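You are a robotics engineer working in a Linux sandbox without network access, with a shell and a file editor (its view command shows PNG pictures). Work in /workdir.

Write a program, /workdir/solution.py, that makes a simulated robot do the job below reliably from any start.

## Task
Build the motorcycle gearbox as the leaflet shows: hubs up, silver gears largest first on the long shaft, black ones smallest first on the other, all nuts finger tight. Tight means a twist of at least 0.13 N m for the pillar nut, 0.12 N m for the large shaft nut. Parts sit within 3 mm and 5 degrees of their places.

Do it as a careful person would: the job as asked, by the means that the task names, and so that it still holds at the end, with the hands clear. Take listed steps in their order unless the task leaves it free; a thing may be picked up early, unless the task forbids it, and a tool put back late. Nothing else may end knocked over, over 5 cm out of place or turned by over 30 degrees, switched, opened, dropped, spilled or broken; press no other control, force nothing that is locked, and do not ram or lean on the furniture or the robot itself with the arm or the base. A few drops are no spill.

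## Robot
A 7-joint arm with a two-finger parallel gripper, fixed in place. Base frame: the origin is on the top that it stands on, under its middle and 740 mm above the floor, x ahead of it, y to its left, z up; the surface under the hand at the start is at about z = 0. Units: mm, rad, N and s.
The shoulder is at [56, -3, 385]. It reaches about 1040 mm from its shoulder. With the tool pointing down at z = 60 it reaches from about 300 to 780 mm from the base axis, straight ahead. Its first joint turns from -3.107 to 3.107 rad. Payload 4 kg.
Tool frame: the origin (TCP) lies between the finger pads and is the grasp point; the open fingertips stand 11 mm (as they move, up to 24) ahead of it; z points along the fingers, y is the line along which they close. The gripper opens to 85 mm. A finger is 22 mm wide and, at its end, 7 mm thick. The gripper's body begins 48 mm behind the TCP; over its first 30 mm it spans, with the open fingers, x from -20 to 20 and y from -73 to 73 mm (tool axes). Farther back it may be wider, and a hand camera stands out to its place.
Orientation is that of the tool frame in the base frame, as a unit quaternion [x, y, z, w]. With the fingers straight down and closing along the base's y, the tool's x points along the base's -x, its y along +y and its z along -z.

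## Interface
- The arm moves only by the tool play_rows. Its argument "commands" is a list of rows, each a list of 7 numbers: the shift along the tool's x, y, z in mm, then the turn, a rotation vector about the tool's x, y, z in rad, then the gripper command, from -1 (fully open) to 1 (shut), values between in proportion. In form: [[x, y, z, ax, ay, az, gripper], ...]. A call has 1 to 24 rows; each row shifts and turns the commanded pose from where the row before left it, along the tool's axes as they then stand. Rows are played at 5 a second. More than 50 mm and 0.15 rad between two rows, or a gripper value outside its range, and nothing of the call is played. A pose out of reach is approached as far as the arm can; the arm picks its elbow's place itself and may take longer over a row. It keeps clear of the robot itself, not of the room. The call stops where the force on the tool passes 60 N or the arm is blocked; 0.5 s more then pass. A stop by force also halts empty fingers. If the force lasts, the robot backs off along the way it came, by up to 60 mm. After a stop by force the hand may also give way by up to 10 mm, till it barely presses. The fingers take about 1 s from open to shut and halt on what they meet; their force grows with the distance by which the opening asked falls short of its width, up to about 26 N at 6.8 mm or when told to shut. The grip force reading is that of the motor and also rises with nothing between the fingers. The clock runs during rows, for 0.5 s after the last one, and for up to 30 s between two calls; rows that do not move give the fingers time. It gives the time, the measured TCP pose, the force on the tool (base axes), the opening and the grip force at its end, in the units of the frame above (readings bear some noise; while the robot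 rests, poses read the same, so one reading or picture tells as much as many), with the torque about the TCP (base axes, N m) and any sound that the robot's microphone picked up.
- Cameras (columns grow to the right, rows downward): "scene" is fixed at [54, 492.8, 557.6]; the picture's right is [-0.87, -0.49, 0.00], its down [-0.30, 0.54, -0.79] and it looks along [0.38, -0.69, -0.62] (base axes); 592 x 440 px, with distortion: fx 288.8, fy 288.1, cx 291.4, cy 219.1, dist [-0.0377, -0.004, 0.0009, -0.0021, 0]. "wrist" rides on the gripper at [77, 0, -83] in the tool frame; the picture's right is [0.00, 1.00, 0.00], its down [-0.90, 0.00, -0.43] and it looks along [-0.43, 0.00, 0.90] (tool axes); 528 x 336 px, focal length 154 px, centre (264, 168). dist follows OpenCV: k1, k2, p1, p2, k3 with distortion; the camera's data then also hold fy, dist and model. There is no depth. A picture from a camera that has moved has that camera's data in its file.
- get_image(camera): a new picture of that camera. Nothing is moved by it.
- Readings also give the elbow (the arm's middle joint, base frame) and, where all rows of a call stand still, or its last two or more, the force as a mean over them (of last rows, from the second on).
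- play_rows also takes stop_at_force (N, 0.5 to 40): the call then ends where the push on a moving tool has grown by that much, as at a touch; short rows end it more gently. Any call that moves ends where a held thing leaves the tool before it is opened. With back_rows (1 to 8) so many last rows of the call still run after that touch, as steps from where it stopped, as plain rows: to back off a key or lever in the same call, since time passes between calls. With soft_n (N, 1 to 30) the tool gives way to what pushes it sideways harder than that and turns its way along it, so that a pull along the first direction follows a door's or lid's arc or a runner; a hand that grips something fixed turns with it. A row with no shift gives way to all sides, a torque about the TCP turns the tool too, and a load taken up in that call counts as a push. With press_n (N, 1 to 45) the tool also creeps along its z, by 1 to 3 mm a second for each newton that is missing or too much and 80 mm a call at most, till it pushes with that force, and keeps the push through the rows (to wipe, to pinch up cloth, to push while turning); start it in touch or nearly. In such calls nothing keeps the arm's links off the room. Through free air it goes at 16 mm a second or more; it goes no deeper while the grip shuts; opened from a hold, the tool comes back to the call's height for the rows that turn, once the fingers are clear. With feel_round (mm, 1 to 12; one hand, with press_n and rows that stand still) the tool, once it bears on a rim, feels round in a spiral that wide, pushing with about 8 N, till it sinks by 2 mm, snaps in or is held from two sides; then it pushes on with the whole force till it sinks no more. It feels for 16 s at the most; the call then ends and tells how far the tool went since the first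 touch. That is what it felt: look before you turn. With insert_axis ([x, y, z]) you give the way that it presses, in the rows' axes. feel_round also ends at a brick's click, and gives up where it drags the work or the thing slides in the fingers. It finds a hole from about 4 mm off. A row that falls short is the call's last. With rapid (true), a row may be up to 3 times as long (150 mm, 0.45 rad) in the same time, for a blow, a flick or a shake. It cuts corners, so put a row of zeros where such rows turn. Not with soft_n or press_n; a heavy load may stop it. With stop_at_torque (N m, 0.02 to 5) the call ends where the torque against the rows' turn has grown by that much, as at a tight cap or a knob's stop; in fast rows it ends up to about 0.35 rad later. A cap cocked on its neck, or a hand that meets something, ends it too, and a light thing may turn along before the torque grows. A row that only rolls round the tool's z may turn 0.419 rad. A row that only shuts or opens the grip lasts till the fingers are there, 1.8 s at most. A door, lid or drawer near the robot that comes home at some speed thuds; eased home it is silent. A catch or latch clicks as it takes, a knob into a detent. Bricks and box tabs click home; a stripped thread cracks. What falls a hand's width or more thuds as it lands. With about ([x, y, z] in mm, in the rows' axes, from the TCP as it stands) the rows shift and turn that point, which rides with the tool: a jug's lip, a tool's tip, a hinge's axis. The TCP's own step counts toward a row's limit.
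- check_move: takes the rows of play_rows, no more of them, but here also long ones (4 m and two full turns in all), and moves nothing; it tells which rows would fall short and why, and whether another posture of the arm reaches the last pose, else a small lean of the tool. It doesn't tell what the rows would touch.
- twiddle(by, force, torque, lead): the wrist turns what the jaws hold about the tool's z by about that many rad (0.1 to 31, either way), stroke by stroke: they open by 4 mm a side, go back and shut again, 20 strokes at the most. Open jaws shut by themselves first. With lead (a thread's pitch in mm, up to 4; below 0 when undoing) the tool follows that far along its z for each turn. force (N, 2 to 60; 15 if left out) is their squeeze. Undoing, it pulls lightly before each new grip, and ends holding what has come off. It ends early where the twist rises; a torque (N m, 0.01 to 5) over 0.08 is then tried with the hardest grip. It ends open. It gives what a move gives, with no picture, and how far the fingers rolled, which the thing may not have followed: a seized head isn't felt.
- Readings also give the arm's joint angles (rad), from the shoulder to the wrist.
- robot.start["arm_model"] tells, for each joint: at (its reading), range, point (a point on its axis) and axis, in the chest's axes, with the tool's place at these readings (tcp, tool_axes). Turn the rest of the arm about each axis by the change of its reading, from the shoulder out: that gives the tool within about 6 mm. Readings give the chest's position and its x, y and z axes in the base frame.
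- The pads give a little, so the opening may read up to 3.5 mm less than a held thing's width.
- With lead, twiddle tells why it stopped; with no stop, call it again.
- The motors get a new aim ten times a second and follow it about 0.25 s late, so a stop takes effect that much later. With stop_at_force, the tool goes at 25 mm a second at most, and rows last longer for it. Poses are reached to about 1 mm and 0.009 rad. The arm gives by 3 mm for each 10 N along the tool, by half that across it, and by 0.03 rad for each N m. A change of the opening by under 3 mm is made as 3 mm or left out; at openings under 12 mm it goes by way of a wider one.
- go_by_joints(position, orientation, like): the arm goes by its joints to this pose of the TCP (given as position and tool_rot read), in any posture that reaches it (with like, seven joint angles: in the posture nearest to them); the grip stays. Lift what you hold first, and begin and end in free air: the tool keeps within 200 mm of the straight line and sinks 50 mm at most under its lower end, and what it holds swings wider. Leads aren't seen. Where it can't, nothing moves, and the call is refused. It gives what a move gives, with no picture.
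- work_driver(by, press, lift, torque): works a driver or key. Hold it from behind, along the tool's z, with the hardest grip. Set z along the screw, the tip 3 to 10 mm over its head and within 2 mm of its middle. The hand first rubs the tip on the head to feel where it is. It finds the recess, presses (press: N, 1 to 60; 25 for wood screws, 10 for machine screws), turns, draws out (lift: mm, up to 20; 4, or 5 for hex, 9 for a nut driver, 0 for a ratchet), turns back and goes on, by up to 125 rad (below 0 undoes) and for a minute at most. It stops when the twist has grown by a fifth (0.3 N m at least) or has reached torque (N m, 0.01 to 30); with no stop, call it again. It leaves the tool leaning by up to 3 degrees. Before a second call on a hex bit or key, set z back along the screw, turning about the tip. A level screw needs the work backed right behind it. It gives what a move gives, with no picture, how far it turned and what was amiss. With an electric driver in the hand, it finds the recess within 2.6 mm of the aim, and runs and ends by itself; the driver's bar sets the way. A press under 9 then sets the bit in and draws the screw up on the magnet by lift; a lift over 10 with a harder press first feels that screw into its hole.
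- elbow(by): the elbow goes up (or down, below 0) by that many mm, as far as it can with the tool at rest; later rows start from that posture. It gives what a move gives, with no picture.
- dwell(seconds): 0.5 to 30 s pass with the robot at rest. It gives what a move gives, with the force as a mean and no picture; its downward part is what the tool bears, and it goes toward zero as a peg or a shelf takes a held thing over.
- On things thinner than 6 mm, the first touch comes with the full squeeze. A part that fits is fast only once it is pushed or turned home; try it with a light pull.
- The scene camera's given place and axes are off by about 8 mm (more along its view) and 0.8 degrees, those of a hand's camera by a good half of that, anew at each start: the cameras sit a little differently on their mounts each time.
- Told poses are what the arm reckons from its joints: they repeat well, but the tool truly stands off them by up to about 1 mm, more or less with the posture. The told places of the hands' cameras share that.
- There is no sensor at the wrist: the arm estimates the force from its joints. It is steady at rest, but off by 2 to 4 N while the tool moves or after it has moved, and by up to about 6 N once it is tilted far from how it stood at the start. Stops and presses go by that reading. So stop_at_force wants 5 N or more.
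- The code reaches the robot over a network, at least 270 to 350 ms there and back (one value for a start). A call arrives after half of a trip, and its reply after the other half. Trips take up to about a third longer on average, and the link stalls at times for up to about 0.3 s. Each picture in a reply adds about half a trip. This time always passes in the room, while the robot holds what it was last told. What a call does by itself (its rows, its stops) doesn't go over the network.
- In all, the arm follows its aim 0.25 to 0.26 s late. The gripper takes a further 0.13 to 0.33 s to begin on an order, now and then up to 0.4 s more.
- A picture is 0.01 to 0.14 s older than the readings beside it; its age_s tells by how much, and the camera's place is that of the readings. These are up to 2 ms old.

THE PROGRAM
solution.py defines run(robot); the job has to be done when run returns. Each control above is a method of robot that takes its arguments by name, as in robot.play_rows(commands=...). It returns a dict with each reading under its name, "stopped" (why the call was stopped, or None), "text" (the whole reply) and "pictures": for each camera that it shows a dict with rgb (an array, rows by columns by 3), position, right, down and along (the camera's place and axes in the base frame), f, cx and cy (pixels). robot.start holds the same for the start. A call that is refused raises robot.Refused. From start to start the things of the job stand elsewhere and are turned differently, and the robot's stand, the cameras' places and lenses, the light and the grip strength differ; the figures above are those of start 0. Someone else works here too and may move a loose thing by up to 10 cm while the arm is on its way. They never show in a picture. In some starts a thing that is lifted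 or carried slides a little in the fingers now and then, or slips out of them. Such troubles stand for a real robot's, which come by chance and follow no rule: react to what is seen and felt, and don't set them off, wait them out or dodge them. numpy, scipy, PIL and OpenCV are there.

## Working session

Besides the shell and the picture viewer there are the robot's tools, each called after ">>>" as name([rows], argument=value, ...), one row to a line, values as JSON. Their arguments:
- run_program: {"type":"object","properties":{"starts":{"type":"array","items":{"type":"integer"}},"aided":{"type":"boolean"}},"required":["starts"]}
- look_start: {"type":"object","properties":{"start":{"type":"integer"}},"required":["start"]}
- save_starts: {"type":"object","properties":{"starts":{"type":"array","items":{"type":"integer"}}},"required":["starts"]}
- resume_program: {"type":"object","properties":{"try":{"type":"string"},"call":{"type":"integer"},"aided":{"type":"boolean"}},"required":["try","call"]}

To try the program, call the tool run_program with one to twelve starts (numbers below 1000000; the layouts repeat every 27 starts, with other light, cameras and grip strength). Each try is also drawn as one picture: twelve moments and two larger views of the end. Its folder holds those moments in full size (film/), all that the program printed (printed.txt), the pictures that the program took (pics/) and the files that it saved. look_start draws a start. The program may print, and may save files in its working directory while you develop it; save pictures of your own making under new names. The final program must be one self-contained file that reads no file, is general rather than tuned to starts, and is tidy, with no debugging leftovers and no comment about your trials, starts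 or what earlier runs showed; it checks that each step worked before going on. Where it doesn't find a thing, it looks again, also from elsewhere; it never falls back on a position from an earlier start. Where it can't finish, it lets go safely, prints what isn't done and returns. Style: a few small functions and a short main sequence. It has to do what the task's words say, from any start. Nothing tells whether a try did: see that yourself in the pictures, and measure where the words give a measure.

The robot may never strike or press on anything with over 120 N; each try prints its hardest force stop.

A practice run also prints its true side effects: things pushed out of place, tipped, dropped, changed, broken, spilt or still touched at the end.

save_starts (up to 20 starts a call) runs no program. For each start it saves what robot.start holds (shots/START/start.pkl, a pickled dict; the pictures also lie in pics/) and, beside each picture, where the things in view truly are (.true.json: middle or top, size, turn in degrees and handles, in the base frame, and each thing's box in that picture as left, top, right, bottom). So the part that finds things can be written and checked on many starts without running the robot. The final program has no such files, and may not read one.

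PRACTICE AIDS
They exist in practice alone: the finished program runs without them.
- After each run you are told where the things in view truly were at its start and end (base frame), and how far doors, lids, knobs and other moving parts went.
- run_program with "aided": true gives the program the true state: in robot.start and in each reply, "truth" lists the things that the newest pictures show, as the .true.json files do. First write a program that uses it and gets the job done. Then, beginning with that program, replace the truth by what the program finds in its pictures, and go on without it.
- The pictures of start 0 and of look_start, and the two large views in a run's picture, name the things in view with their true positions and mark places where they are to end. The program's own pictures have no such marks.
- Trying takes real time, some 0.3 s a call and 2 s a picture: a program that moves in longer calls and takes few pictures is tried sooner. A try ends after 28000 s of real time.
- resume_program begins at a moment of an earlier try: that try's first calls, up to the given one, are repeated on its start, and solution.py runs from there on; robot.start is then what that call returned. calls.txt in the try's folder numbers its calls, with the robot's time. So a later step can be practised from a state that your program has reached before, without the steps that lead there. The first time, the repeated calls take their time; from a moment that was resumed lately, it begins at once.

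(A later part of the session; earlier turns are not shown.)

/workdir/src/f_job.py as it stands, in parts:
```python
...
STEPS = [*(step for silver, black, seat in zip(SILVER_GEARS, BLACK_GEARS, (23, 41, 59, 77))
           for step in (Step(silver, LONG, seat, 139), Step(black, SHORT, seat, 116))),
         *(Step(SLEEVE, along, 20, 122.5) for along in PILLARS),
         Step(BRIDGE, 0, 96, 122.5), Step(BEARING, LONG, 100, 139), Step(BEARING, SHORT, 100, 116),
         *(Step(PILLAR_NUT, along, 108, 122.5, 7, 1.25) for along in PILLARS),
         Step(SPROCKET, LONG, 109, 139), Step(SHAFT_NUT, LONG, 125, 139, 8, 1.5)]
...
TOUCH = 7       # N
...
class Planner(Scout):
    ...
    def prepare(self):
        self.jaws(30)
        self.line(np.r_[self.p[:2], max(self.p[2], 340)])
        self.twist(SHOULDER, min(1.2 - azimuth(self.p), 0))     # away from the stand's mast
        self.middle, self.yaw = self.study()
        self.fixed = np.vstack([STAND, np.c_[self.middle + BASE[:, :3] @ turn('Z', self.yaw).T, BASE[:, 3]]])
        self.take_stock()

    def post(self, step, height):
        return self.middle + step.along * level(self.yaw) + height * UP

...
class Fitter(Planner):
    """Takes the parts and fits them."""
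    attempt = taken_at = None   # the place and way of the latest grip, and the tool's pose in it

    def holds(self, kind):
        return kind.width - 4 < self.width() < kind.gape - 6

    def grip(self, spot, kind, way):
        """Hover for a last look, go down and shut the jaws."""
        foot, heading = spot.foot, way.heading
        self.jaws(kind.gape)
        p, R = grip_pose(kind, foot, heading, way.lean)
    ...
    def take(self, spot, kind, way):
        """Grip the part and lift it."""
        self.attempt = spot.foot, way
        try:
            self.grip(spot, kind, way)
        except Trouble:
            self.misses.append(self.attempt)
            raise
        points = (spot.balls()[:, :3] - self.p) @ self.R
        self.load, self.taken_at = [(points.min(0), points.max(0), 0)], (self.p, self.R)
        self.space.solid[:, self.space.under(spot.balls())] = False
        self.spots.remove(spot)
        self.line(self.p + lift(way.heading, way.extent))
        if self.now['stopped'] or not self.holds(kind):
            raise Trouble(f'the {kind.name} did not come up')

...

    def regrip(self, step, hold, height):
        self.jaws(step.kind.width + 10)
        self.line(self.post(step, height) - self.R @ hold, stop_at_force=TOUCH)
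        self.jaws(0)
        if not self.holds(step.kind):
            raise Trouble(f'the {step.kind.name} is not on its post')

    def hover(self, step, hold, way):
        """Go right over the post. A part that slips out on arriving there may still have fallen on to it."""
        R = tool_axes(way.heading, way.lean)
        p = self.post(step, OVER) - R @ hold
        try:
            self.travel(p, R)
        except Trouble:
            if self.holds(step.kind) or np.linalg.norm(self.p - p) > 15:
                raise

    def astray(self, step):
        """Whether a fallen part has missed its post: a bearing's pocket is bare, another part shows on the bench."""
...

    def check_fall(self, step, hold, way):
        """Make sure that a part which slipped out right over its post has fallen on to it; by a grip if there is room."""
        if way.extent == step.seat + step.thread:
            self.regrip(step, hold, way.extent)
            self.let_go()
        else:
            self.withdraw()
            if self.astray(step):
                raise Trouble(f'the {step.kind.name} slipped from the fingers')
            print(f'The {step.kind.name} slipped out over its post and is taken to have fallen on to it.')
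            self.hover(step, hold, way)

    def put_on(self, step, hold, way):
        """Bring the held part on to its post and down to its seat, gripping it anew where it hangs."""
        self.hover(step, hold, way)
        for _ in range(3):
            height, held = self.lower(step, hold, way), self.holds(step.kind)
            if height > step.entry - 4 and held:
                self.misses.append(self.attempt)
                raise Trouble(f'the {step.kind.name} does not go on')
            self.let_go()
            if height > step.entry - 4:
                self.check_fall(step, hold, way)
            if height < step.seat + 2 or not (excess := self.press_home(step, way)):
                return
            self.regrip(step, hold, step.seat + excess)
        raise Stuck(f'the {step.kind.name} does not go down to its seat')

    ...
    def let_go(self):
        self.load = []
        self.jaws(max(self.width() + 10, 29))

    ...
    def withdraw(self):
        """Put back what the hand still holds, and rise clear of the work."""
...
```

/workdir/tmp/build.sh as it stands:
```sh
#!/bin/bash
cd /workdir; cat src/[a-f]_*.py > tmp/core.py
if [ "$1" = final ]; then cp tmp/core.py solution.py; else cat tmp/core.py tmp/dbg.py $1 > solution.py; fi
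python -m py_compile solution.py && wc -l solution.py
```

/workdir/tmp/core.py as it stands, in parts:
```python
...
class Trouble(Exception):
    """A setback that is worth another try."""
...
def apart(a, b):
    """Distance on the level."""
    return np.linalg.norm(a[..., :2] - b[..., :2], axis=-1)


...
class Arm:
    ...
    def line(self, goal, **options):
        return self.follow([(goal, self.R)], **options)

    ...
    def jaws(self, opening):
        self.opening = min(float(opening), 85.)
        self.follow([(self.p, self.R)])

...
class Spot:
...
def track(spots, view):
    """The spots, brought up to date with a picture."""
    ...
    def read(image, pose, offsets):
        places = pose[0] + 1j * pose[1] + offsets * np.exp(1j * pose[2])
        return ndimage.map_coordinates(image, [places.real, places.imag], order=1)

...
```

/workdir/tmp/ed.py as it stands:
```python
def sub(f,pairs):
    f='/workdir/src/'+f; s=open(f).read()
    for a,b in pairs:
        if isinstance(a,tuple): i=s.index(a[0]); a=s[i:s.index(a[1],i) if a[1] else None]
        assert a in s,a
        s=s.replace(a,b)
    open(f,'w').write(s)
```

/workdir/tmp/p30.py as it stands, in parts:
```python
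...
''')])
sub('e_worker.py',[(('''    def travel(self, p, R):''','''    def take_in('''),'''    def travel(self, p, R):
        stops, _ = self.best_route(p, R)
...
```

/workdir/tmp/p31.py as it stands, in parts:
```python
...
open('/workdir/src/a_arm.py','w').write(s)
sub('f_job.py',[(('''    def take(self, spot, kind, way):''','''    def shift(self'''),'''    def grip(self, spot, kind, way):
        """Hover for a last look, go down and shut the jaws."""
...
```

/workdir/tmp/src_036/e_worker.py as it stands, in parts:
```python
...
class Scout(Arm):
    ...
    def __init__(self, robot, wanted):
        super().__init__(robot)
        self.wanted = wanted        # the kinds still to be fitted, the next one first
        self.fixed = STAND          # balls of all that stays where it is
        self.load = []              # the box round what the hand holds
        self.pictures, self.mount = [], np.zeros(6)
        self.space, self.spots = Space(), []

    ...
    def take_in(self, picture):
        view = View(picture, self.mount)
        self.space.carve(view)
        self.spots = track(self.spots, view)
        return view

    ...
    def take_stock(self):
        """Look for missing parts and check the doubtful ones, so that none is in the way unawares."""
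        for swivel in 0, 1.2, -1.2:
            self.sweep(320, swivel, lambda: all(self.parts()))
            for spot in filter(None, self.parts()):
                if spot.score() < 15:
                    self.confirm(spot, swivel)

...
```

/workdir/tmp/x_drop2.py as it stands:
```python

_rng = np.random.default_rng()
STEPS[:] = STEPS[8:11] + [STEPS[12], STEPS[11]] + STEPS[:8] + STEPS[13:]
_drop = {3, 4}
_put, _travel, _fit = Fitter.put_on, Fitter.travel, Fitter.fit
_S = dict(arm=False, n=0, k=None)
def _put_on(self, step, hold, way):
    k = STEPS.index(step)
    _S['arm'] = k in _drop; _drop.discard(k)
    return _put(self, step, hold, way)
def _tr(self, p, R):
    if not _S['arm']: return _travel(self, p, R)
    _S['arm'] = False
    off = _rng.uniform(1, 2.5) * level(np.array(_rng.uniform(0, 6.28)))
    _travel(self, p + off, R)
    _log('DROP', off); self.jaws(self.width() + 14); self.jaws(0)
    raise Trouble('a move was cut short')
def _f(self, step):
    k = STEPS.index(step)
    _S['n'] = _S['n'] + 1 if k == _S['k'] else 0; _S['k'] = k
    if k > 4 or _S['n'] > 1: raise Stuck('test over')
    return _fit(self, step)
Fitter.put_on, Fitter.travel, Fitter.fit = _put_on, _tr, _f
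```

>>> run_program(starts=[363,364,374,400,405,406])

```text
start 363: the program ran to its end; ended at 707 s after 295 calls; force stops 0; side effects: none; picture: runs/039_start363/film.png
truly, at the start (base frame, mm): largest silver gear middle [389.0, 410.0, 9.0], turned 31.0 degrees; smallest black gear middle [-74.0, 341.0, 9.0], turned -164.0 degrees; large silver gear middle [776.0, 202.0, 9.0], turned -72.0 degrees; small black gear middle [58.0, 434.0, 9.0], turned -177.0 degrees; small silver gear middle [378.0, 104.0, 9.0], turned -110.0 degrees; large black gear middle [221.0, 232.0, 9.0], turned 163.0 degrees; smallest silver gear middle [851.0, 227.0, 9.0], turned 69.0 degrees; largest black gear middle [182.0, 93.0, 9.0], turned -78.0 degrees; pillar sleeve middle [292.0, 365.0, 38.0], turned 29.0 degrees; red shaft bearing middle [567.0, 321.0, 5.0], turned -26.0 degrees; pillar sleeve middle [134.0, 247.0, 9.0], turned -6.0 degrees; red shaft bearing middle [652.0, 395.0, 5.0], turned -76.0 degrees; bearing bridge middle [179.0, 314.0, 6.0], turned 2.0 degrees; front sprocket middle [686.0, 473.0, 8.0], turned -86.0 degrees; pillar nut middle [266.0, 411.0, 6.0], turned 24.0 degrees; pillar nut middle [740.0, 267.0, 6.0], turned 141.0 degrees
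truly, at the end (base frame, mm): largest silver gear middle [389.0, 410.0, 9.0], turned 31.0 degrees; smallest black gear middle [-74.0, 341.0, 9.0], turned -164.0 degrees; large silver gear middle [776.0, 202.0, 9.0], turned -72.0 degrees; small black gear middle [58.0, 434.0, 9.0], turned -177.0 degrees; small silver gear middle [378.0, 104.0, 9.0], turned -110.0 degrees; large black gear middle [221.0, 232.0, 9.0], turned 163.0 degrees; smallest silver gear middle [851.0, 227.0, 9.0], turned 69.0 degrees; pillar sleeve middle [265.0, 347.0, 9.0], turned 28.0 degrees; red shaft bearing middle [427.0, 264.0, 115.0], turned 166.0 degrees; pillar sleeve middle [330.0, 250.0, 58.0], turned 91.0 degrees; red shaft bearing middle [379.0, 250.0, 101.0], turned -66.0 degrees; bearing bridge middle [400.0, 250.0, 97.0], turned 0.0 degrees; front sprocket middle [686.0, 473.0, 8.0], turned -86.0 degrees; pillar nut middle [266.0, 411.0, 6.0], turned 24.0 degrees; pillar nut middle [740.0, 267.0, 6.0], turned 141.0 degrees; large shaft nut middle [566.0, 402.0, 6.0], turned -42.0 degrees
Stopped: test over. Not done: shaft bearing, largest silver gear, smallest black gear, large silver gear, small black gear, small silver gear, large black gear, smallest silver gear, largest black gear, pillar nut, pillar nut, front sprocket, large shaft nut

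start 364: the program ran to its end; ended at 470 s after 195 calls; force stops 0; side effects: none; picture: runs/039_start364/film.png
truly, at the start (base frame, mm): largest silver gear middle [519.0, 8.0, 9.0], turned -163.0 degrees; smallest black gear middle [436.0, 72.0, 9.0], turned -43.0 degrees; large silver gear middle [407.0, -217.0, 9.0], turned 116.0 degrees; small black gear middle [374.0, 157.0, 9.0], turned -81.0 degrees; small silver gear middle [830.0, -156.0, 9.0], turned 11.0 degrees; large black gear middle [151.0, -88.0, 9.0], turned 21.0 degrees; smallest silver gear middle [537.0, -145.0, 9.0], turned -78.0 degrees; largest black gear middle [137.0, 267.0, 9.0], turned -98.0 degrees; pillar sleeve middle [159.0, 112.0, 38.0], turned -58.0 degrees; red shaft bearing middle [787.0, -284.0, 5.0], turned 1.0 degrees; pillar sleeve middle [301.0, 349.0, 38.0], turned 30.0 degrees; red shaft bearing middle [604.0, -300.0, 5.0], turned -159.0 degrees; bearing bridge middle [253.0, 234.0, 6.0], turned 42.0 degrees; front sprocket middle [718.0, -120.0, 8.0], turned -79.0 degrees; pillar nut middle [401.0, 320.0, 6.0], turned -84.0 degrees; pillar nut middle [604.0, -201.0, 6.0], turned 71.0 degrees
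truly, at the end (base frame, mm): largest silver gear middle [519.0, 8.0, 9.0], turned -163.0 degrees; smallest black gear middle [436.0, 72.0, 9.0], turned -43.0 degrees; large silver gear middle [407.0, -217.0, 9.0], turned 116.0 degrees; small black gear middle [374.0, 157.0, 9.0], turned -81.0 degrees; small silver gear middle [830.0, -156.0, 9.0], turned 11.0 degrees; large black gear middle [151.0, -88.0, 9.0], turned 21.0 degrees; smallest silver gear middle [537.0, -145.0, 9.0], turned -78.0 degrees; largest black gear middle [137.0, 267.0, 9.0], turned -98.0 degrees; pillar sleeve middle [339.0, 14.0, 58.0], turned -88.0 degrees; red shaft bearing middle [374.0, -21.0, 113.0], turned -13.0 degrees; pillar sleeve middle [438.0, -85.0, 58.0], turned -45.0 degrees; bearing bridge middle [389.0, -35.0, 102.0], turned -45.0 degrees; front sprocket middle [718.0, -120.0, 8.0], turned -79.0 degrees; pillar nut middle [401.0, 320.0, 6.0], turned -84.0 degrees; pillar nut middle [604.0, -201.0, 6.0], turned 71.0 degrees; large shaft nut middle [494.0, -231.0, 6.0], turned -164.0 degrees
The shaft bearing slipped out over its post and is taken to have fallen on to it.
Stopped: the shaft bearing does not go down to its seat. Not done: shaft bearing, shaft bearing, largest silver gear, smallest black gear, large silver gear, small black gear, small silver gear, large black gear, smallest silver gear, largest black gear, pillar nut, pillar nut, front sprocket, large shaft nut

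start 374: the program ran to its end; ended at 455 s after 184 calls; force stops 0; side effects: none; picture: runs/039_start374/film.png
truly, at the start (base frame, mm): largest silver gear middle [294.0, -123.0, 9.0], turned 169.0 degrees; smallest black gear middle [689.0, 383.0, 9.0], turned 38.0 degrees; large silver gear middle [452.0, -37.0, 9.0], turned 151.0 degrees; small black gear middle [422.0, 273.0, 9.0], turned 20.0 degrees; small silver gear middle [701.0, 102.0, 9.0], turned 168.0 degrees; large black gear middle [645.0, 165.0, 9.0], turned -49.0 degrees; smallest silver gear middle [387.0, -202.0, 9.0], turned -143.0 degrees; largest black gear middle [642.0, 331.0, 9.0], turned -98.0 degrees; pillar sleeve middle [742.0, 260.0, 10.0], turned -128.0 degrees; red shaft bearing middle [582.0, 66.0, 5.0], turned -119.0 degrees; pillar sleeve middle [754.0, 423.0, 38.0], turned 44.0 degrees; red shaft bearing middle [290.0, 70.0, 5.0], turned 94.0 degrees; bearing bridge middle [789.0, 208.0, 6.0], turned 49.0 degrees; front sprocket middle [552.0, -55.0, 8.0], turned -130.0 degrees; pillar nut middle [701.0, 451.0, 6.0], turned 108.0 degrees; pillar nut middle [512.0, 10.0, 6.0], turned 110.0 degrees
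truly, at the end (base frame, mm): largest silver gear middle [294.0, -123.0, 9.0], turned 169.0 degrees; smallest black gear middle [691.0, 385.0, 9.0], turned 43.0 degrees; large silver gear middle [452.0, -37.0, 9.0], turned 151.0 degrees; small black gear middle [422.0, 273.0, 9.0], turned 20.0 degrees; small silver gear middle [701.0, 102.0, 9.0], turned 168.0 degrees; large black gear middle [645.0, 165.0, 9.0], turned -49.0 degrees; smallest silver gear middle [387.0, -202.0, 9.0], turned -143.0 degrees; largest black gear middle [642.0, 331.0, 9.0], turned -98.0 degrees; red shaft bearing middle [516.0, 162.0, 104.0], turned 69.0 degrees; pillar sleeve middle [481.0, 128.0, 58.0], turned 28.0 degrees; red shaft bearing middle [545.0, 192.0, 104.0], turned 89.0 degrees; bearing bridge middle [530.0, 177.0, 102.0], turned 45.0 degrees; front sprocket middle [552.0, -55.0, 8.0], turned -130.0 degrees; pillar nut middle [512.0, 10.0, 6.0], turned 110.0 degrees; large shaft nut middle [234.0, 8.0, 6.0], turned 4.0 degrees; leaflet middle [724.0, -113.0, 133.0], turned -131.0 degrees
The shaft bearing slipped out over its post and is taken to have fallen on to it.
Stopped: test over. Not done: largest silver gear, smallest black gear, large silver gear, small black gear, small silver gear, large black gear, smallest silver gear, largest black gear, pillar nut, pillar nut, front sprocket, large shaft nut

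start 400: the program ran to its end; ended at 315 s after 146 calls; force stops 0; side effects: none; picture: runs/039_start400/film.png
truly, at the start (base frame, mm): largest silver gear middle [278.0, -458.0, 9.0], turned 41.0 degrees; smallest black gear middle [629.0, 47.0, 9.0], turned -114.0 degrees; large silver gear middle [27.0, -208.0, 9.0], turned 132.0 degrees; small black gear middle [327.0, 241.0, 9.0], turned -88.0 degrees; small silver gear middle [83.0, -421.0, 9.0], turned 130.0 degrees; large black gear middle [714.0, 81.0, 9.0], turned 64.0 degrees; smallest silver gear middle [226.0, -258.0, 9.0], turned -44.0 degrees; largest black gear middle [508.0, 109.0, 9.0], turned 124.0 degrees; pillar sleeve middle [552.0, 1.0, 50.0], turned -3.0 degrees; red shaft bearing middle [345.0, -173.0, 5.0], turned -4.0 degrees; pillar sleeve middle [397.0, -23.0, 44.0], turned -56.0 degrees; red shaft bearing middle [303.0, -286.0, 5.0], turned -131.0 degrees; bearing bridge middle [524.0, -36.0, 6.0], turned 42.0 degrees; front sprocket middle [174.0, -173.0, 8.0], turned 66.0 degrees; pillar nut middle [337.0, 117.0, 6.0], turned -87.0 degrees; pillar nut middle [119.0, -262.0, 6.0], turned -71.0 degrees
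truly, at the end (base frame, mm): largest silver gear middle [278.0, -458.0, 9.0], turned 41.0 degrees; smallest black gear middle [629.0, 47.0, 9.0], turned -114.0 degrees; large silver gear middle [27.0, -208.0, 9.0], turned 132.0 degrees; small black gear middle [327.0, 241.0, 9.0], turned -88.0 degrees; small silver gear middle [83.0, -421.0, 9.0], turned 130.0 degrees; large black gear middle [714.0, 81.0, 9.0], turned 64.0 degrees; smallest silver gear middle [226.0, -258.0, 9.0], turned -44.0 degrees; largest black gear middle [508.0, 109.0, 9.0], turned 124.0 degrees; pillar sleeve middle [368.0, 14.0, 58.0], turned -18.0 degrees; red shaft bearing middle [333.0, -17.0, 116.0], turned 20.0 degrees; pillar sleeve middle [269.0, -85.0, 58.0], turned -26.0 degrees; red shaft bearing middle [303.0, -50.0, 104.0], turned -78.0 degrees; bearing bridge middle [318.0, -35.0, 102.0], turned 45.0 degrees; front sprocket middle [174.0, -173.0, 8.0], turned 66.0 degrees; pillar nut middle [337.0, 117.0, 6.0], turned -87.0 degrees; pillar nut middle [119.0, -262.0, 6.0], turned -71.0 degrees
The shaft bearing slipped out over its post and is taken to have fallen on to it.
The shaft bearing slipped out over its post and is taken to have fallen on to it.
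Stopped: test over. Not done: largest silver gear, smallest black gear, large silver gear, small black gear, small silver gear, large black gear, smallest silver gear, largest black gear, pillar nut, pillar nut, front sprocket, large shaft nut

start 405: the program ran to its end; ended at 306 s after 143 calls; force stops 0; side effects: none; picture: runs/039_start405/film.png
truly, at the start (base frame, mm): largest silver gear middle [700.0, -286.0, 9.0], turned 57.0 degrees; smallest black gear middle [549.0, -51.0, 9.0], turned 83.0 degrees; large silver gear middle [598.0, -228.0, 9.0], turned 105.0 degrees; small black gear middle [330.0, 30.0, 9.0], turned -36.0 degrees; small silver gear middle [763.0, -445.0, 9.0], turned 126.0 degrees; large black gear middle [419.0, 256.0, 9.0], turned -178.0 degrees; smallest silver gear middle [774.0, -338.0, 9.0], turned -135.0 degrees; largest black gear middle [265.0, -187.0, 9.0], turned -143.0 degrees; pillar sleeve middle [448.0, 147.0, 38.0], turned -106.0 degrees; red shaft bearing middle [602.0, 2.0, 5.0], turned -146.0 degrees; pillar sleeve middle [498.0, 130.0, 38.0], turned -178.0 degrees; red shaft bearing middle [605.0, -126.0, 5.0], turned 41.0 degrees; bearing bridge middle [487.0, 73.0, 6.0], turned 178.0 degrees; front sprocket middle [844.0, -225.0, 8.0], turned 110.0 degrees; pillar nut middle [217.0, 320.0, 6.0], turned 98.0 degrees; pillar nut middle [628.0, -443.0, 6.0], turned 143.0 degrees
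truly, at the end (base frame, mm): largest silver gear middle [700.0, -286.0, 9.0], turned 57.0 degrees; smallest black gear middle [549.0, -51.0, 9.0], turned 83.0 degrees; large silver gear middle [598.0, -228.0, 9.0], turned 105.0 degrees; small black gear middle [330.0, 30.0, 9.0], turned -36.0 degrees; small silver gear middle [763.0, -445.0, 9.0], turned 126.0 degrees; large black gear middle [419.0, 256.0, 9.0], turned -178.0 degrees; smallest silver gear middle [774.0, -338.0, 9.0], turned -135.0 degrees; largest black gear middle [265.0, -187.0, 9.0], turned -143.0 degrees; pillar sleeve middle [509.0, -155.0, 58.0], turned -108.0 degrees; red shaft bearing middle [445.0, -87.0, 116.0], turned -118.0 degrees; pillar sleeve middle [410.0, -57.0, 58.0], turned 77.0 degrees; red shaft bearing middle [474.0, -121.0, 104.0], turned 20.0 degrees; bearing bridge middle [459.0, -106.0, 102.0], turned 135.0 degrees; front sprocket middle [844.0, -225.0, 8.0], turned 110.0 degrees; pillar nut middle [217.0, 320.0, 6.0], turned 98.0 degrees; large shaft nut middle [642.0, -30.0, 6.0], turned 30.0 degrees
The shaft bearing slipped out over its post and is taken to have fallen on to it.
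The shaft bearing slipped out over its post and is taken to have fallen on to it.
Stopped: test over. Not done: largest silver gear, smallest black gear, large silver gear, small black gear, small silver gear, large black gear, smallest silver gear, largest black gear, pillar nut, pillar nut, front sprocket, large shaft nut

start 406: the program ran to its end; ended at 334 s after 136 calls; force stops 0; side effects: none; picture: runs/039_start406/film.png
truly, at the start (base frame, mm): largest silver gear middle [324.0, -270.0, 9.0], turned -103.0 degrees; smallest black gear middle [360.0, -159.0, 9.0], turned 22.0 degrees; large silver gear middle [163.0, -307.0, 9.0], turned 89.0 degrees; small black gear middle [755.0, 52.0, 9.0], turned -89.0 degrees; small silver gear middle [-7.0, -164.0, 9.0], turned -69.0 degrees; large black gear middle [469.0, 40.0, 9.0], turned 115.0 degrees; smallest silver gear middle [87.0, -376.0, 9.0], turned -122.0 degrees; largest black gear middle [191.0, 126.0, 9.0], turned 127.0 degrees; pillar sleeve middle [584.0, 194.0, 38.0], turned 64.0 degrees; red shaft bearing middle [434.0, -52.0, 5.0], turned -91.0 degrees; pillar sleeve middle [514.0, 200.0, 38.0], turned 147.0 degrees; red shaft bearing middle [106.0, -237.0, 5.0], turned -74.0 degrees; bearing bridge middle [608.0, 258.0, 6.0], turned -69.0 degrees; front sprocket middle [313.0, -498.0, 8.0], turned 40.0 degrees; pillar nut middle [248.0, -233.0, 6.0], turned 104.0 degrees; large shaft nut middle [213.0, -363.0, 6.0], turned 139.0 degrees
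truly, at the end (base frame, mm): largest silver gear middle [324.0, -270.0, 9.0], turned -103.0 degrees; smallest black gear middle [360.0, -159.0, 9.0], turned 22.0 degrees; large silver gear middle [163.0, -307.0, 9.0], turned 89.0 degrees; small black gear middle [755.0, 52.0, 9.0], turned -89.0 degrees; small silver gear middle [-7.0, -164.0, 9.0], turned -69.0 degrees; large black gear middle [469.0, 40.0, 9.0], turned 115.0 degrees; smallest silver gear middle [87.0, -376.0, 9.0], turned -122.0 degrees; largest black gear middle [191.0, 126.0, 9.0], turned 127.0 degrees; red shaft bearing middle [333.0, -24.0, 116.0], turned -62.0 degrees; pillar sleeve middle [268.0, -85.0, 58.0], turned 131.0 degrees; red shaft bearing middle [303.0, -50.0, 104.0], turned 23.0 degrees; bearing bridge middle [318.0, -36.0, 102.0], turned -135.0 degrees; front sprocket middle [313.0, -498.0, 8.0], turned 40.0 degrees; pillar nut middle [248.0, -233.0, 6.0], turned 104.0 degrees; large shaft nut middle [213.0, -363.0, 6.0], turned 139.0 degrees; leaflet middle [560.0, -281.0, 133.0], turned -133.0 degrees
The shaft bearing slipped out over its post and is taken to have fallen on to it.
The shaft bearing slipped out over its post and is taken to have fallen on to it.
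Stopped: test over. Not done: largest silver gear, smallest black gear, large silver gear, small black gear, small silver gear, large black gear, smallest silver gear, largest black gear, pillar nut, pillar nut, front sprocket, large shaft nut
```

```bash
cd /workdir; tmp/build.sh final; for r in runs/039_*; do echo "== $r"; grep -E "DROP|TROUBLE|CRASH|astray|regrip|press_home|lower|^ DONE|stop_at_force': (12|25)" $r/log.txt | awk '/DROP/{p=1} p{print} /DONE/{p=0}' | sed 's/\[call.*//; s/(gap.*//; s/F=.*//; s/  */ /g' | cut -c1-70 | tr '\n' ';'; echo; done
```

```text
1261 solution.py
== runs/039_start363
 DROP [1.5 0.7 0. ]; lower -> 165.00; astray -> True; TROUBLE the shaft bearing slipped from the fingers; lower -> 110.00; . 164 1r {'stop_at_force': 12} p=[379.1 252.1 130.1] ; press_home -> 0; DONE shaft bearing@-21 [];
== runs/039_start364
 DROP [ 0.9 -1.5 0. ]; lower -> 165.00; astray -> False; . 127 2r {'stop_at_force': 12} p=[376. -20.2 147.7] ; . 130 1r {'stop_at_force': 25} p=[376. -20.1 147.8] ; press_home -> 15.49; regrip shaft bearing@-21 [ 0. -0. 25.3] 115.49 ; lower -> 114.00; TROUBLE the shaft bearing does not go on; lower -> 110.00; . 163 1r {'stop_at_force': 12} p=[375.2 -19. 144. ] ; . 166 1r {'stop_at_force': 25} p=[375. -19.4 143.8] ; press_home -> 9.44; regrip shaft bearing@-21 [-7.8 -0. 26.2] 109.44 ; lower -> 110.00; . 174 1r {'stop_at_force': 12} p=[376.2 -20. 143.9] ; . 177 1r {'stop_at_force': 25} p=[375.7 -20.5 143.6] ; press_home -> 9.24; regrip shaft bearing@-21 [-7.8 -0. 26.2] 109.24 ; lower -> 110.00; . 185 1r {'stop_at_force': 12} p=[376. -20. 144.] ; . 188 1r {'stop_at_force': 25} p=[375.8 -19.9 143.9] ; press_home -> 9.54; regrip shaft bearing@-21 [-7.8 -0. 26.2] 109.54 ;
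== runs/039_start374
 DROP [0.6 1.1 0. ]; lower -> 165.00; astray -> True; TROUBLE the shaft bearing slipped from the fingers; lower -> 110.00; . 159 1r {'stop_at_force': 12} p=[545.6 192.3 133.4] ; press_home -> 0; DONE shaft bearing@-21 []; DROP [1.3 1.2 0. ]; lower -> 165.00; astray -> False; . 181 2r {'stop_at_force': 12} p=[515.5 162.8 132.6] ; press_home -> 0; DONE shaft bearing@21 [];
== runs/039_start400
 DROP [-2.1 0.8 0. ]; lower -> 165.00; astray -> False; . 117 2r {'stop_at_force': 12} p=[333.6 -20.6 143.4] ; . 120 1r {'stop_at_force': 25} p=[333.2 -17.5 133. ] ; press_home -> 0; DONE shaft bearing@-21 []; DROP [ 1.2 -0.8 0. ]; lower -> 165.00; astray -> False; . 141 2r {'stop_at_force': 12} p=[302.8 -50.2 132.5] ; press_home -> 0; DONE shaft bearing@21 [];
== runs/039_start405
 DROP [-1.3 1.6 0. ]; lower -> 165.00; astray -> False; . 114 2r {'stop_at_force': 12} p=[445. -88.3 136.6] ; . 117 1r {'stop_at_force': 25} p=[446.3 -87.2 132.2] ; press_home -> 0; DONE shaft bearing@-21 []; DROP [-0.6 1.3 0. ]; lower -> 165.00; astray -> False; . 140 2r {'stop_at_force': 12} p=[ 473.9 -119.7 132.4] ; press_home -> 0; DONE shaft bearing@21 [];
== runs/039_start406
 DROP [ 2. -0.7 0. ]; lower -> 165.00; astray -> False; . 109 2r {'stop_at_force': 12} p=[331.3 -19.5 146.4] ; . 112 1r {'stop_at_force': 25} p=[333.5 -22.3 133.6] ; press_home -> 0; DONE shaft bearing@-21 []; DROP [2.3 0.3 0. ]; lower -> 165.00; astray -> False; . 133 2r {'stop_at_force': 12} p=[302.1 -49.3 133.9] ; press_home -> 0; DONE shaft bearing@21 [];
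```

```bash
cd /workdir; awk '/^ fit pillar sleeve/{p=1} /^ fit bearing/{p=0} p' runs/039_start363/log.txt | grep -vE "^ +travel|look_at" | sed 's/Mz=[^ ]* //; s/q3=[^ ]* //; s/; the commanded.*//' | cut -c1-190 | head -60; echo; n=$(grep -n "check_fall shaft" runs/039_start405/log.txt | head -1| cut -d: -f1); sed -n "$n,+18p" runs/039_start405/log.txt | cut -c1-130
```

```text
 fit pillar sleeve@70 [call 43 t=106 pic 19]
  find -> <pillar sleeve [292.3 367.1   0. ] y0 s58 n8>
  plan -> (gap 44.3 h60 l0 z0.0) (gap 5.0 h30 l0 z20.0)
  take <pillar sleeve [292.3 367.1   0. ] y0 s58 n8> pillar sleeve (gap 44.3 h60 l0 z0.0) [call 45 t=120 pic 20]
   . 46 1r  p=[252.7 300.9 172.1] F=[ 1.8  0.2 -0.8] w=30.3 
   . 49 2r  p=[292.6 367.1 115.5] F=[0.1 0.8 0.9] w=30.3 
   . 50 1r {'stop_at_force': 7} p=[292.5 367.3  76.3] F=[0.1 1.1 1.7] w=30.3 
   . 51 1r  p=[292.5 367.2  76.2] F=[0.2 1.1 1.6] w=18.9 
   . 52 2r  p=[292.2 366.8 155.3] F=[0.3 0.5 0.8] w=18.9 
  put_on pillar sleeve@70 [ 0. -0. 76.] (gap 5.0 h30 l0 z20.0) [call 52 t=134 pic 21]
   hover pillar sleeve@70 [ 0. -0. 76.] (gap 5.0 h30 l0 z20.0) [call 52 t=134 pic 21]
     . 53 0r  p=[351.7 344.3 178. ] F=[ 4.7 -1.9  2. ] w=0.0 stopped: the held thing left the tool
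     TROUBLE a move was cut short
 withdraw  [call 53 t=136 pic 21]
  . 54 1r  p=[345.  347.  176.8] F=[0.9 0.6 1.8] w=28.9 
  . 55 1r  p=[345.2 347.5 193.5] F=[-0.2  0.5 -1.1] w=28.9 
 fit pillar sleeve@70 [call 55 t=139 pic 21]
  find -> <pillar sleeve [135.4 246.1   0. ] y84 s73 n10>
  plan -> (gap 15.7 h84 l-38 z-0.3) (gap 6.0 h105 l52 z20.0)
  take <pillar sleeve [135.4 246.1   0. ] y84 s73 n10> pillar sleeve (gap 15.7 h84 l-38 z-0.3) [call 59 t=144 pic 23]
   . 60 1r  p=[132.5 244.4 144.5] F=[-0.5  0.8  0.8] w=31.8 
   . 63 2r  p=[140.4 291.6  59.2] F=[0.  0.1 3. ] w=31.8 
   . 64 1r {'stop_at_force': 7} p=[137.7 267.   27.2] F=[ 1.1 -0.9  2.6] w=31.8 
   . 65 1r  p=[137.7 267.3  27.3] F=[ 1.1 -0.8  2.9] w=18.5 
   . 66 2r  p=[140.3 290.5 103.7] F=[-0.2 -1.   0.9] w=18.5 
  put_on pillar sleeve@70 [-35.5   0.   50.8] (gap 6.0 h105 l52 z20.0) [call 66 t=159 pic 24]
   hover pillar sleeve@70 [-35.5   0.   50.8] (gap 6.0 h105 l52 z20.0) [call 66 t=159 pic 24]
    . 70 4r {'stop_at_force': 7} p=[475.3 234.  179.9] F=[-2.3  1.   0.1] w=18.5 stopped in row 2: the force on the tool changed by as much as was asked
    . 71 2r {'feel_round': 4} p=[475.5 232.7  99.1] F=[-1.9 -1.8  0.5] w=18.5 
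    . 72 1r {'stop_at_force': 7} p=[475.6 232.9  77.8] F=[-2.1 -3.8  3.3] w=18.5 
   lower -> 17.00
   . 73 1r  p=[475.5 232.8  77.8] F=[-2.2 -0.4  0.8] w=29.6 
 DONE pillar sleeve@70 []
 withdraw  [call 73 t=190 pic 24]
  . 74 3r  p=[475.  234.2 195. ] F=[-1.6  1.2  0.2] w=29.6 
 fit pillar sleeve@-70 [call 74 t=192 pic 24]
  find -> <pillar sleeve [363.4 351.7   0. ] y-77 s35 n2>
  plan -> (gap -3.9 h-77 l30 z0.3) (gap 6.0 h135 l-60 z20.0)
  plan -> (gap -3.9 h-77 l30 z0.3) (gap 6.0 h135 l-60 z20.0)
  take <pillar sleeve [363.4 351.7   0. ] y-77 s76 n8> pillar sleeve (gap -3.9 h-77 l30 z0.3) [call 90 t=223 pic 31]
   . 91 1r  p=[351.4 218.5 316.7] F=[0.5 0.1 1.1] w=29.6 
   . 94 2r  p=[354.7 386.9  62.8] F=[-0.2 -0.2  1.5] w=29.6 
   . 95 1r {'stop_at_force': 7} p=[358.7 366.5  28.6] F=[0.4 0.3 1.8] w=29.6 
   . 96 1r  p=[358.7 366.8  29. ] F=[0.8 0.1 2.8] w=18.9 
   . 97 2r  p=[355.  389.7 104.5] F=[ 0.2 -0.2  0.4] w=18.9 
  put_on pillar sleeve@-70 [39.1  0.  44.2] (gap 6.0 h135 l-60 z20.0) [call 97 t=244 pic 32]
   hover pillar sleeve@-70 [39.1  0.  44.2] (gap 6.0 h135 l-60 z20.0) [call 97 t=244 pic 32]
     . 98 0r  p=[378.1 368.4 195.7] F=[ 1.3 -1.   2.7] w=0.0 heard: thud stopped: the held thing left the tool
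     TROUBLE a move was cut short
 withdraw  [call 98 t=246 pic 32]
  . 99 1r  p=[377.8 368.4 195.2] F=[ 0.  -0.2  2.1] w=28.9 
 fit pillar sleeve@-70 [call 99 t=248 pic 32]
  find -> <pillar sleeve [467.4 251.5  12. ] y0 s10 n7>
  plan -> (gap -0.8 h15 l0 z0.0) (gap 5.0 h45 l0 z20.0)
  take <pillar sleeve [467.4 251.5  12. ] y0 s10 n7> pillar sleeve (gap -0.8 h15 l0 z0.0) [call 103 t=260 pic 34]
   . 104 1r  p=[469.2 243.7 184.5] F=[-1.4  0.9  0.8] w=31.8 
   . 107 2r  p=[467.7 252.  127.5] F=[ 0.2 -1.3  1.1] w=31.8 
   . 108 1r {'stop_at_force': 7} p=[467.8 251.3  87.9] F=[ 0.7 -0.7  1.7] w=31.8 
   . 109 1r  p=[468.1 250.6  87.6] F=[ 0.4 -2.9  0.9] w=18.5 
   . 110 2r  p=[467.9 250.9 167.8] F=[-0.1 -1.3  0. ] w=18.5 

   check_fall shaft bearing@-21 [ 0.  -0.  25.3] (gap 3.8 h345 l0 z110.0) [call 107 t=246 pic 28]
    withdraw  [call 107 t=246 pic 28]
     . 108 1r  p=[443.2 -88.3 195.5] F=[-1.1  0.6 -1.1] Mz=-0.06 w=28.8 q3=0.0 
     look_at [444.3 -90.2 109. ] 220 [call 108 t=246 pic 28]
      travel [369.4 -72.6 246. ] h-13l0 [call 108 t=246 pic 28]
    astray -> False
    hover shaft bearing@-21 [ 0.  -0.  25.3] (gap 3.8 h345 l0 z110.0) [call 110 t=248 pic 29]
     travel [444.3 -90.2 190.3] h-15l0 [call 110 t=248 pic 29]
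    . 112 1r  p=[444.  -90.1 205.3] F=[-0.2  0.4  2.1] Mz=0.08 w=28.8 q3=0.0 
    . 113 1r  p=[444.4 -89.8 205.6] F=[0.4 0.3 2.9] Mz=0.07 w=24.0 q3=0.0 
    . 114 2r {'stop_at_force': 12} p=[445.  -88.3 136.6] F=[-0.3  1.3  5.2] Mz=0.07 w=21.6 q3=0.0 stopped in row 2: the force on t
    . 115 1r  p=[444.8 -89.6 150. ] F=[ 0.   0.2 -0.6] Mz=0.04 w=24.4 q3=0.0 
    . 116 1r  p=[445.  -89.8 150.1] F=[ 0.5 -0.6 -0.4] Mz=0.03 w=24.4 q3=0.0 
    . 117 1r {'stop_at_force': 25} p=[446.3 -87.2 132.2] F=[-1.1  3.6 16.5] Mz=0.08 w=24.0 q3=-0.0 
   press_home -> 0
 DONE shaft bearing@-21 []
 withdraw  [call 117 t=262 pic 29]
  . 118 2r  p=[444.8 -89.3 193.2] F=[-1.8  0.8  1.2] Mz=0.0 w=23.6 q3=0.0 
 fit shaft bearing@21 [call 118 t=263 pic 29]
```

View /workdir/runs/039_start405/film.png

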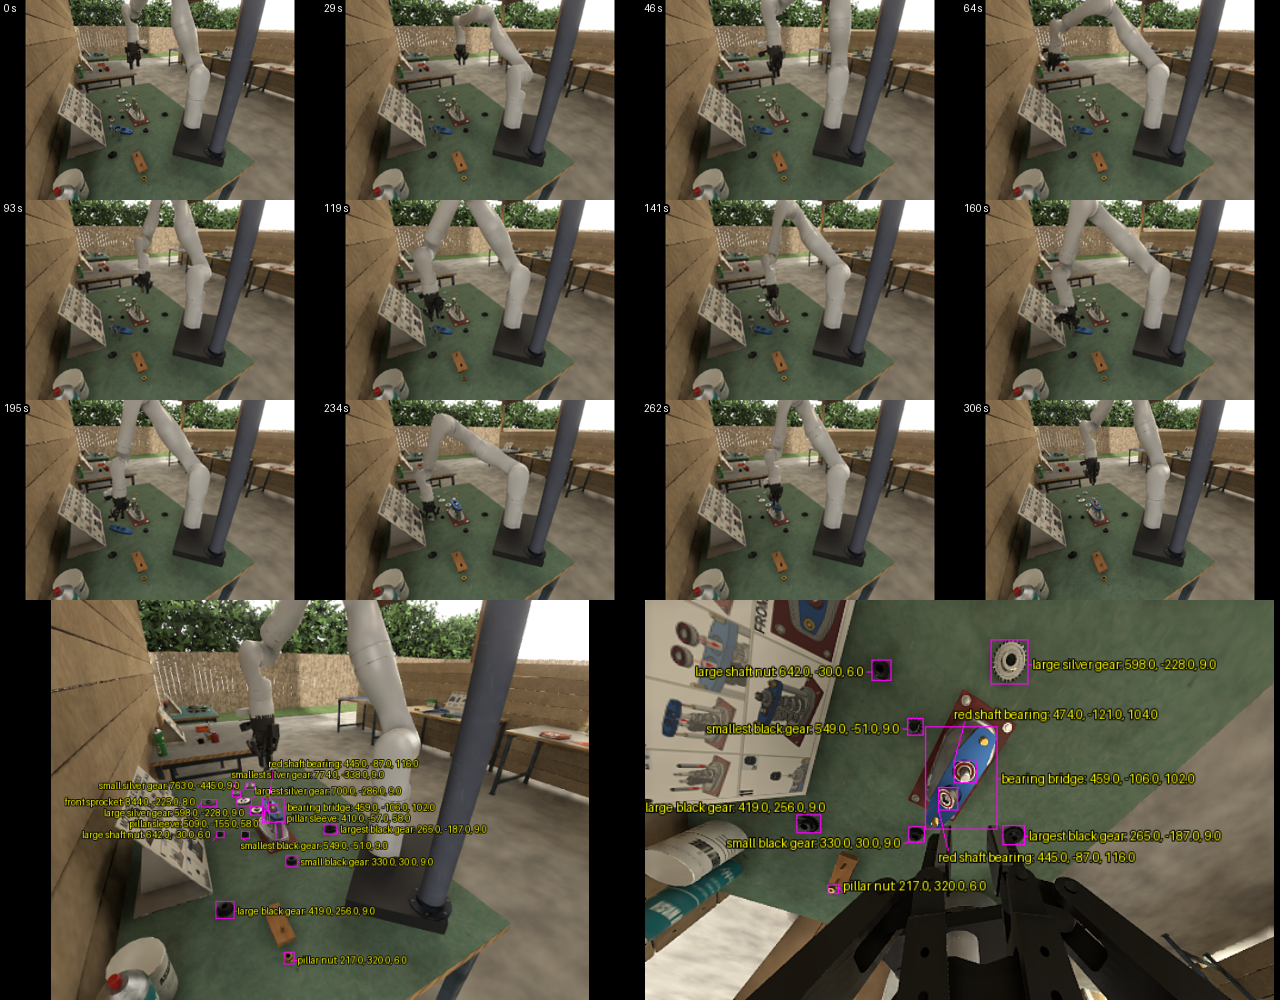

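```bash
cd /workdir/tmp; python - <<'E'
from ed import sub
sub('e_worker.py',[
("""        self.load = []              # the box round what the hand holds
""","""        self.posts = []             # what shows at these places has been fitted
        self.load = []              # the box round what the hand holds
"""),
("        self.spots = track(self.spots, view)\n","        self.spots = [spot for spot in track(self.spots, view) if all(apart(post, spot.foot) > 30 for post in self.posts)]\n"),
])
sub('f_job.py',[
("        self.take_stock()\n","        self.posts = [self.post(step, 0) for step in STEPS]\n        self.take_stock()\n"),
("    attempt = taken_at = None   # the place and way of the latest grip, and the tool's pose in it\n",
 "    attempt = taken_at = bulk = None    # of the latest grip: place and way, the tool's pose, the box round the part\n"),
("        self.load, self.taken_at = [(points.min(0), points.max(0), 0)], (self.p, self.R)\n",
 "        self.load = self.bulk = [(points.min(0), points.max(0), 0)]\n        self.taken_at = self.p, self.R\n"),
(("    def regrip(","    def hover("),'''    def regrip(self, step, hold, height):
        """Grip the part anew on its post; whether it is there."""
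        self.jaws(step.kind.width + 10)
        self.line(self.post(step, height) - self.R @ hold, stop_at_force=TOUCH)
        self.jaws(0)
        self.load = self.bulk if self.holds(step.kind) else []
        return bool(self.load)

'''),
(("    def check_fall(","    def put_on("),'''    def check_fall(self, step, hold, way):
        """Make sure that a part which slipped out right over its post has fallen on to it, and all the way."""
        gripped = self.regrip(step, hold, way.extent)
        at_seat = (self.p + self.R @ hold)[2] < step.seat + step.thread + 2
        if gripped != at_seat:
            raise Trouble(f'the {step.kind.name} has not fallen into place')
        self.let_go()
        if not gripped:
            self.withdraw()
            if self.astray(step):
                raise Trouble(f'the {step.kind.name} has fallen beside its post')
            print(f'The {step.kind.name} slipped out over its post and is taken to have fallen on to it.')
            self.hover(step, hold, way)

'''),
("            self.regrip(step, hold, step.seat + excess)\n","""            if not self.regrip(step, hold, step.seat + excess):
                raise Trouble(f'the {step.kind.name} is not on its post')
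"""),
])
s=open('x_drop2.py').read().replace("_S['n'] > 1","_S['n'] > 2")
open('x_drop2.py','w').write(s)
E
./build.sh tmp/x_drop2.py
```

```text
1360 solution.py
```

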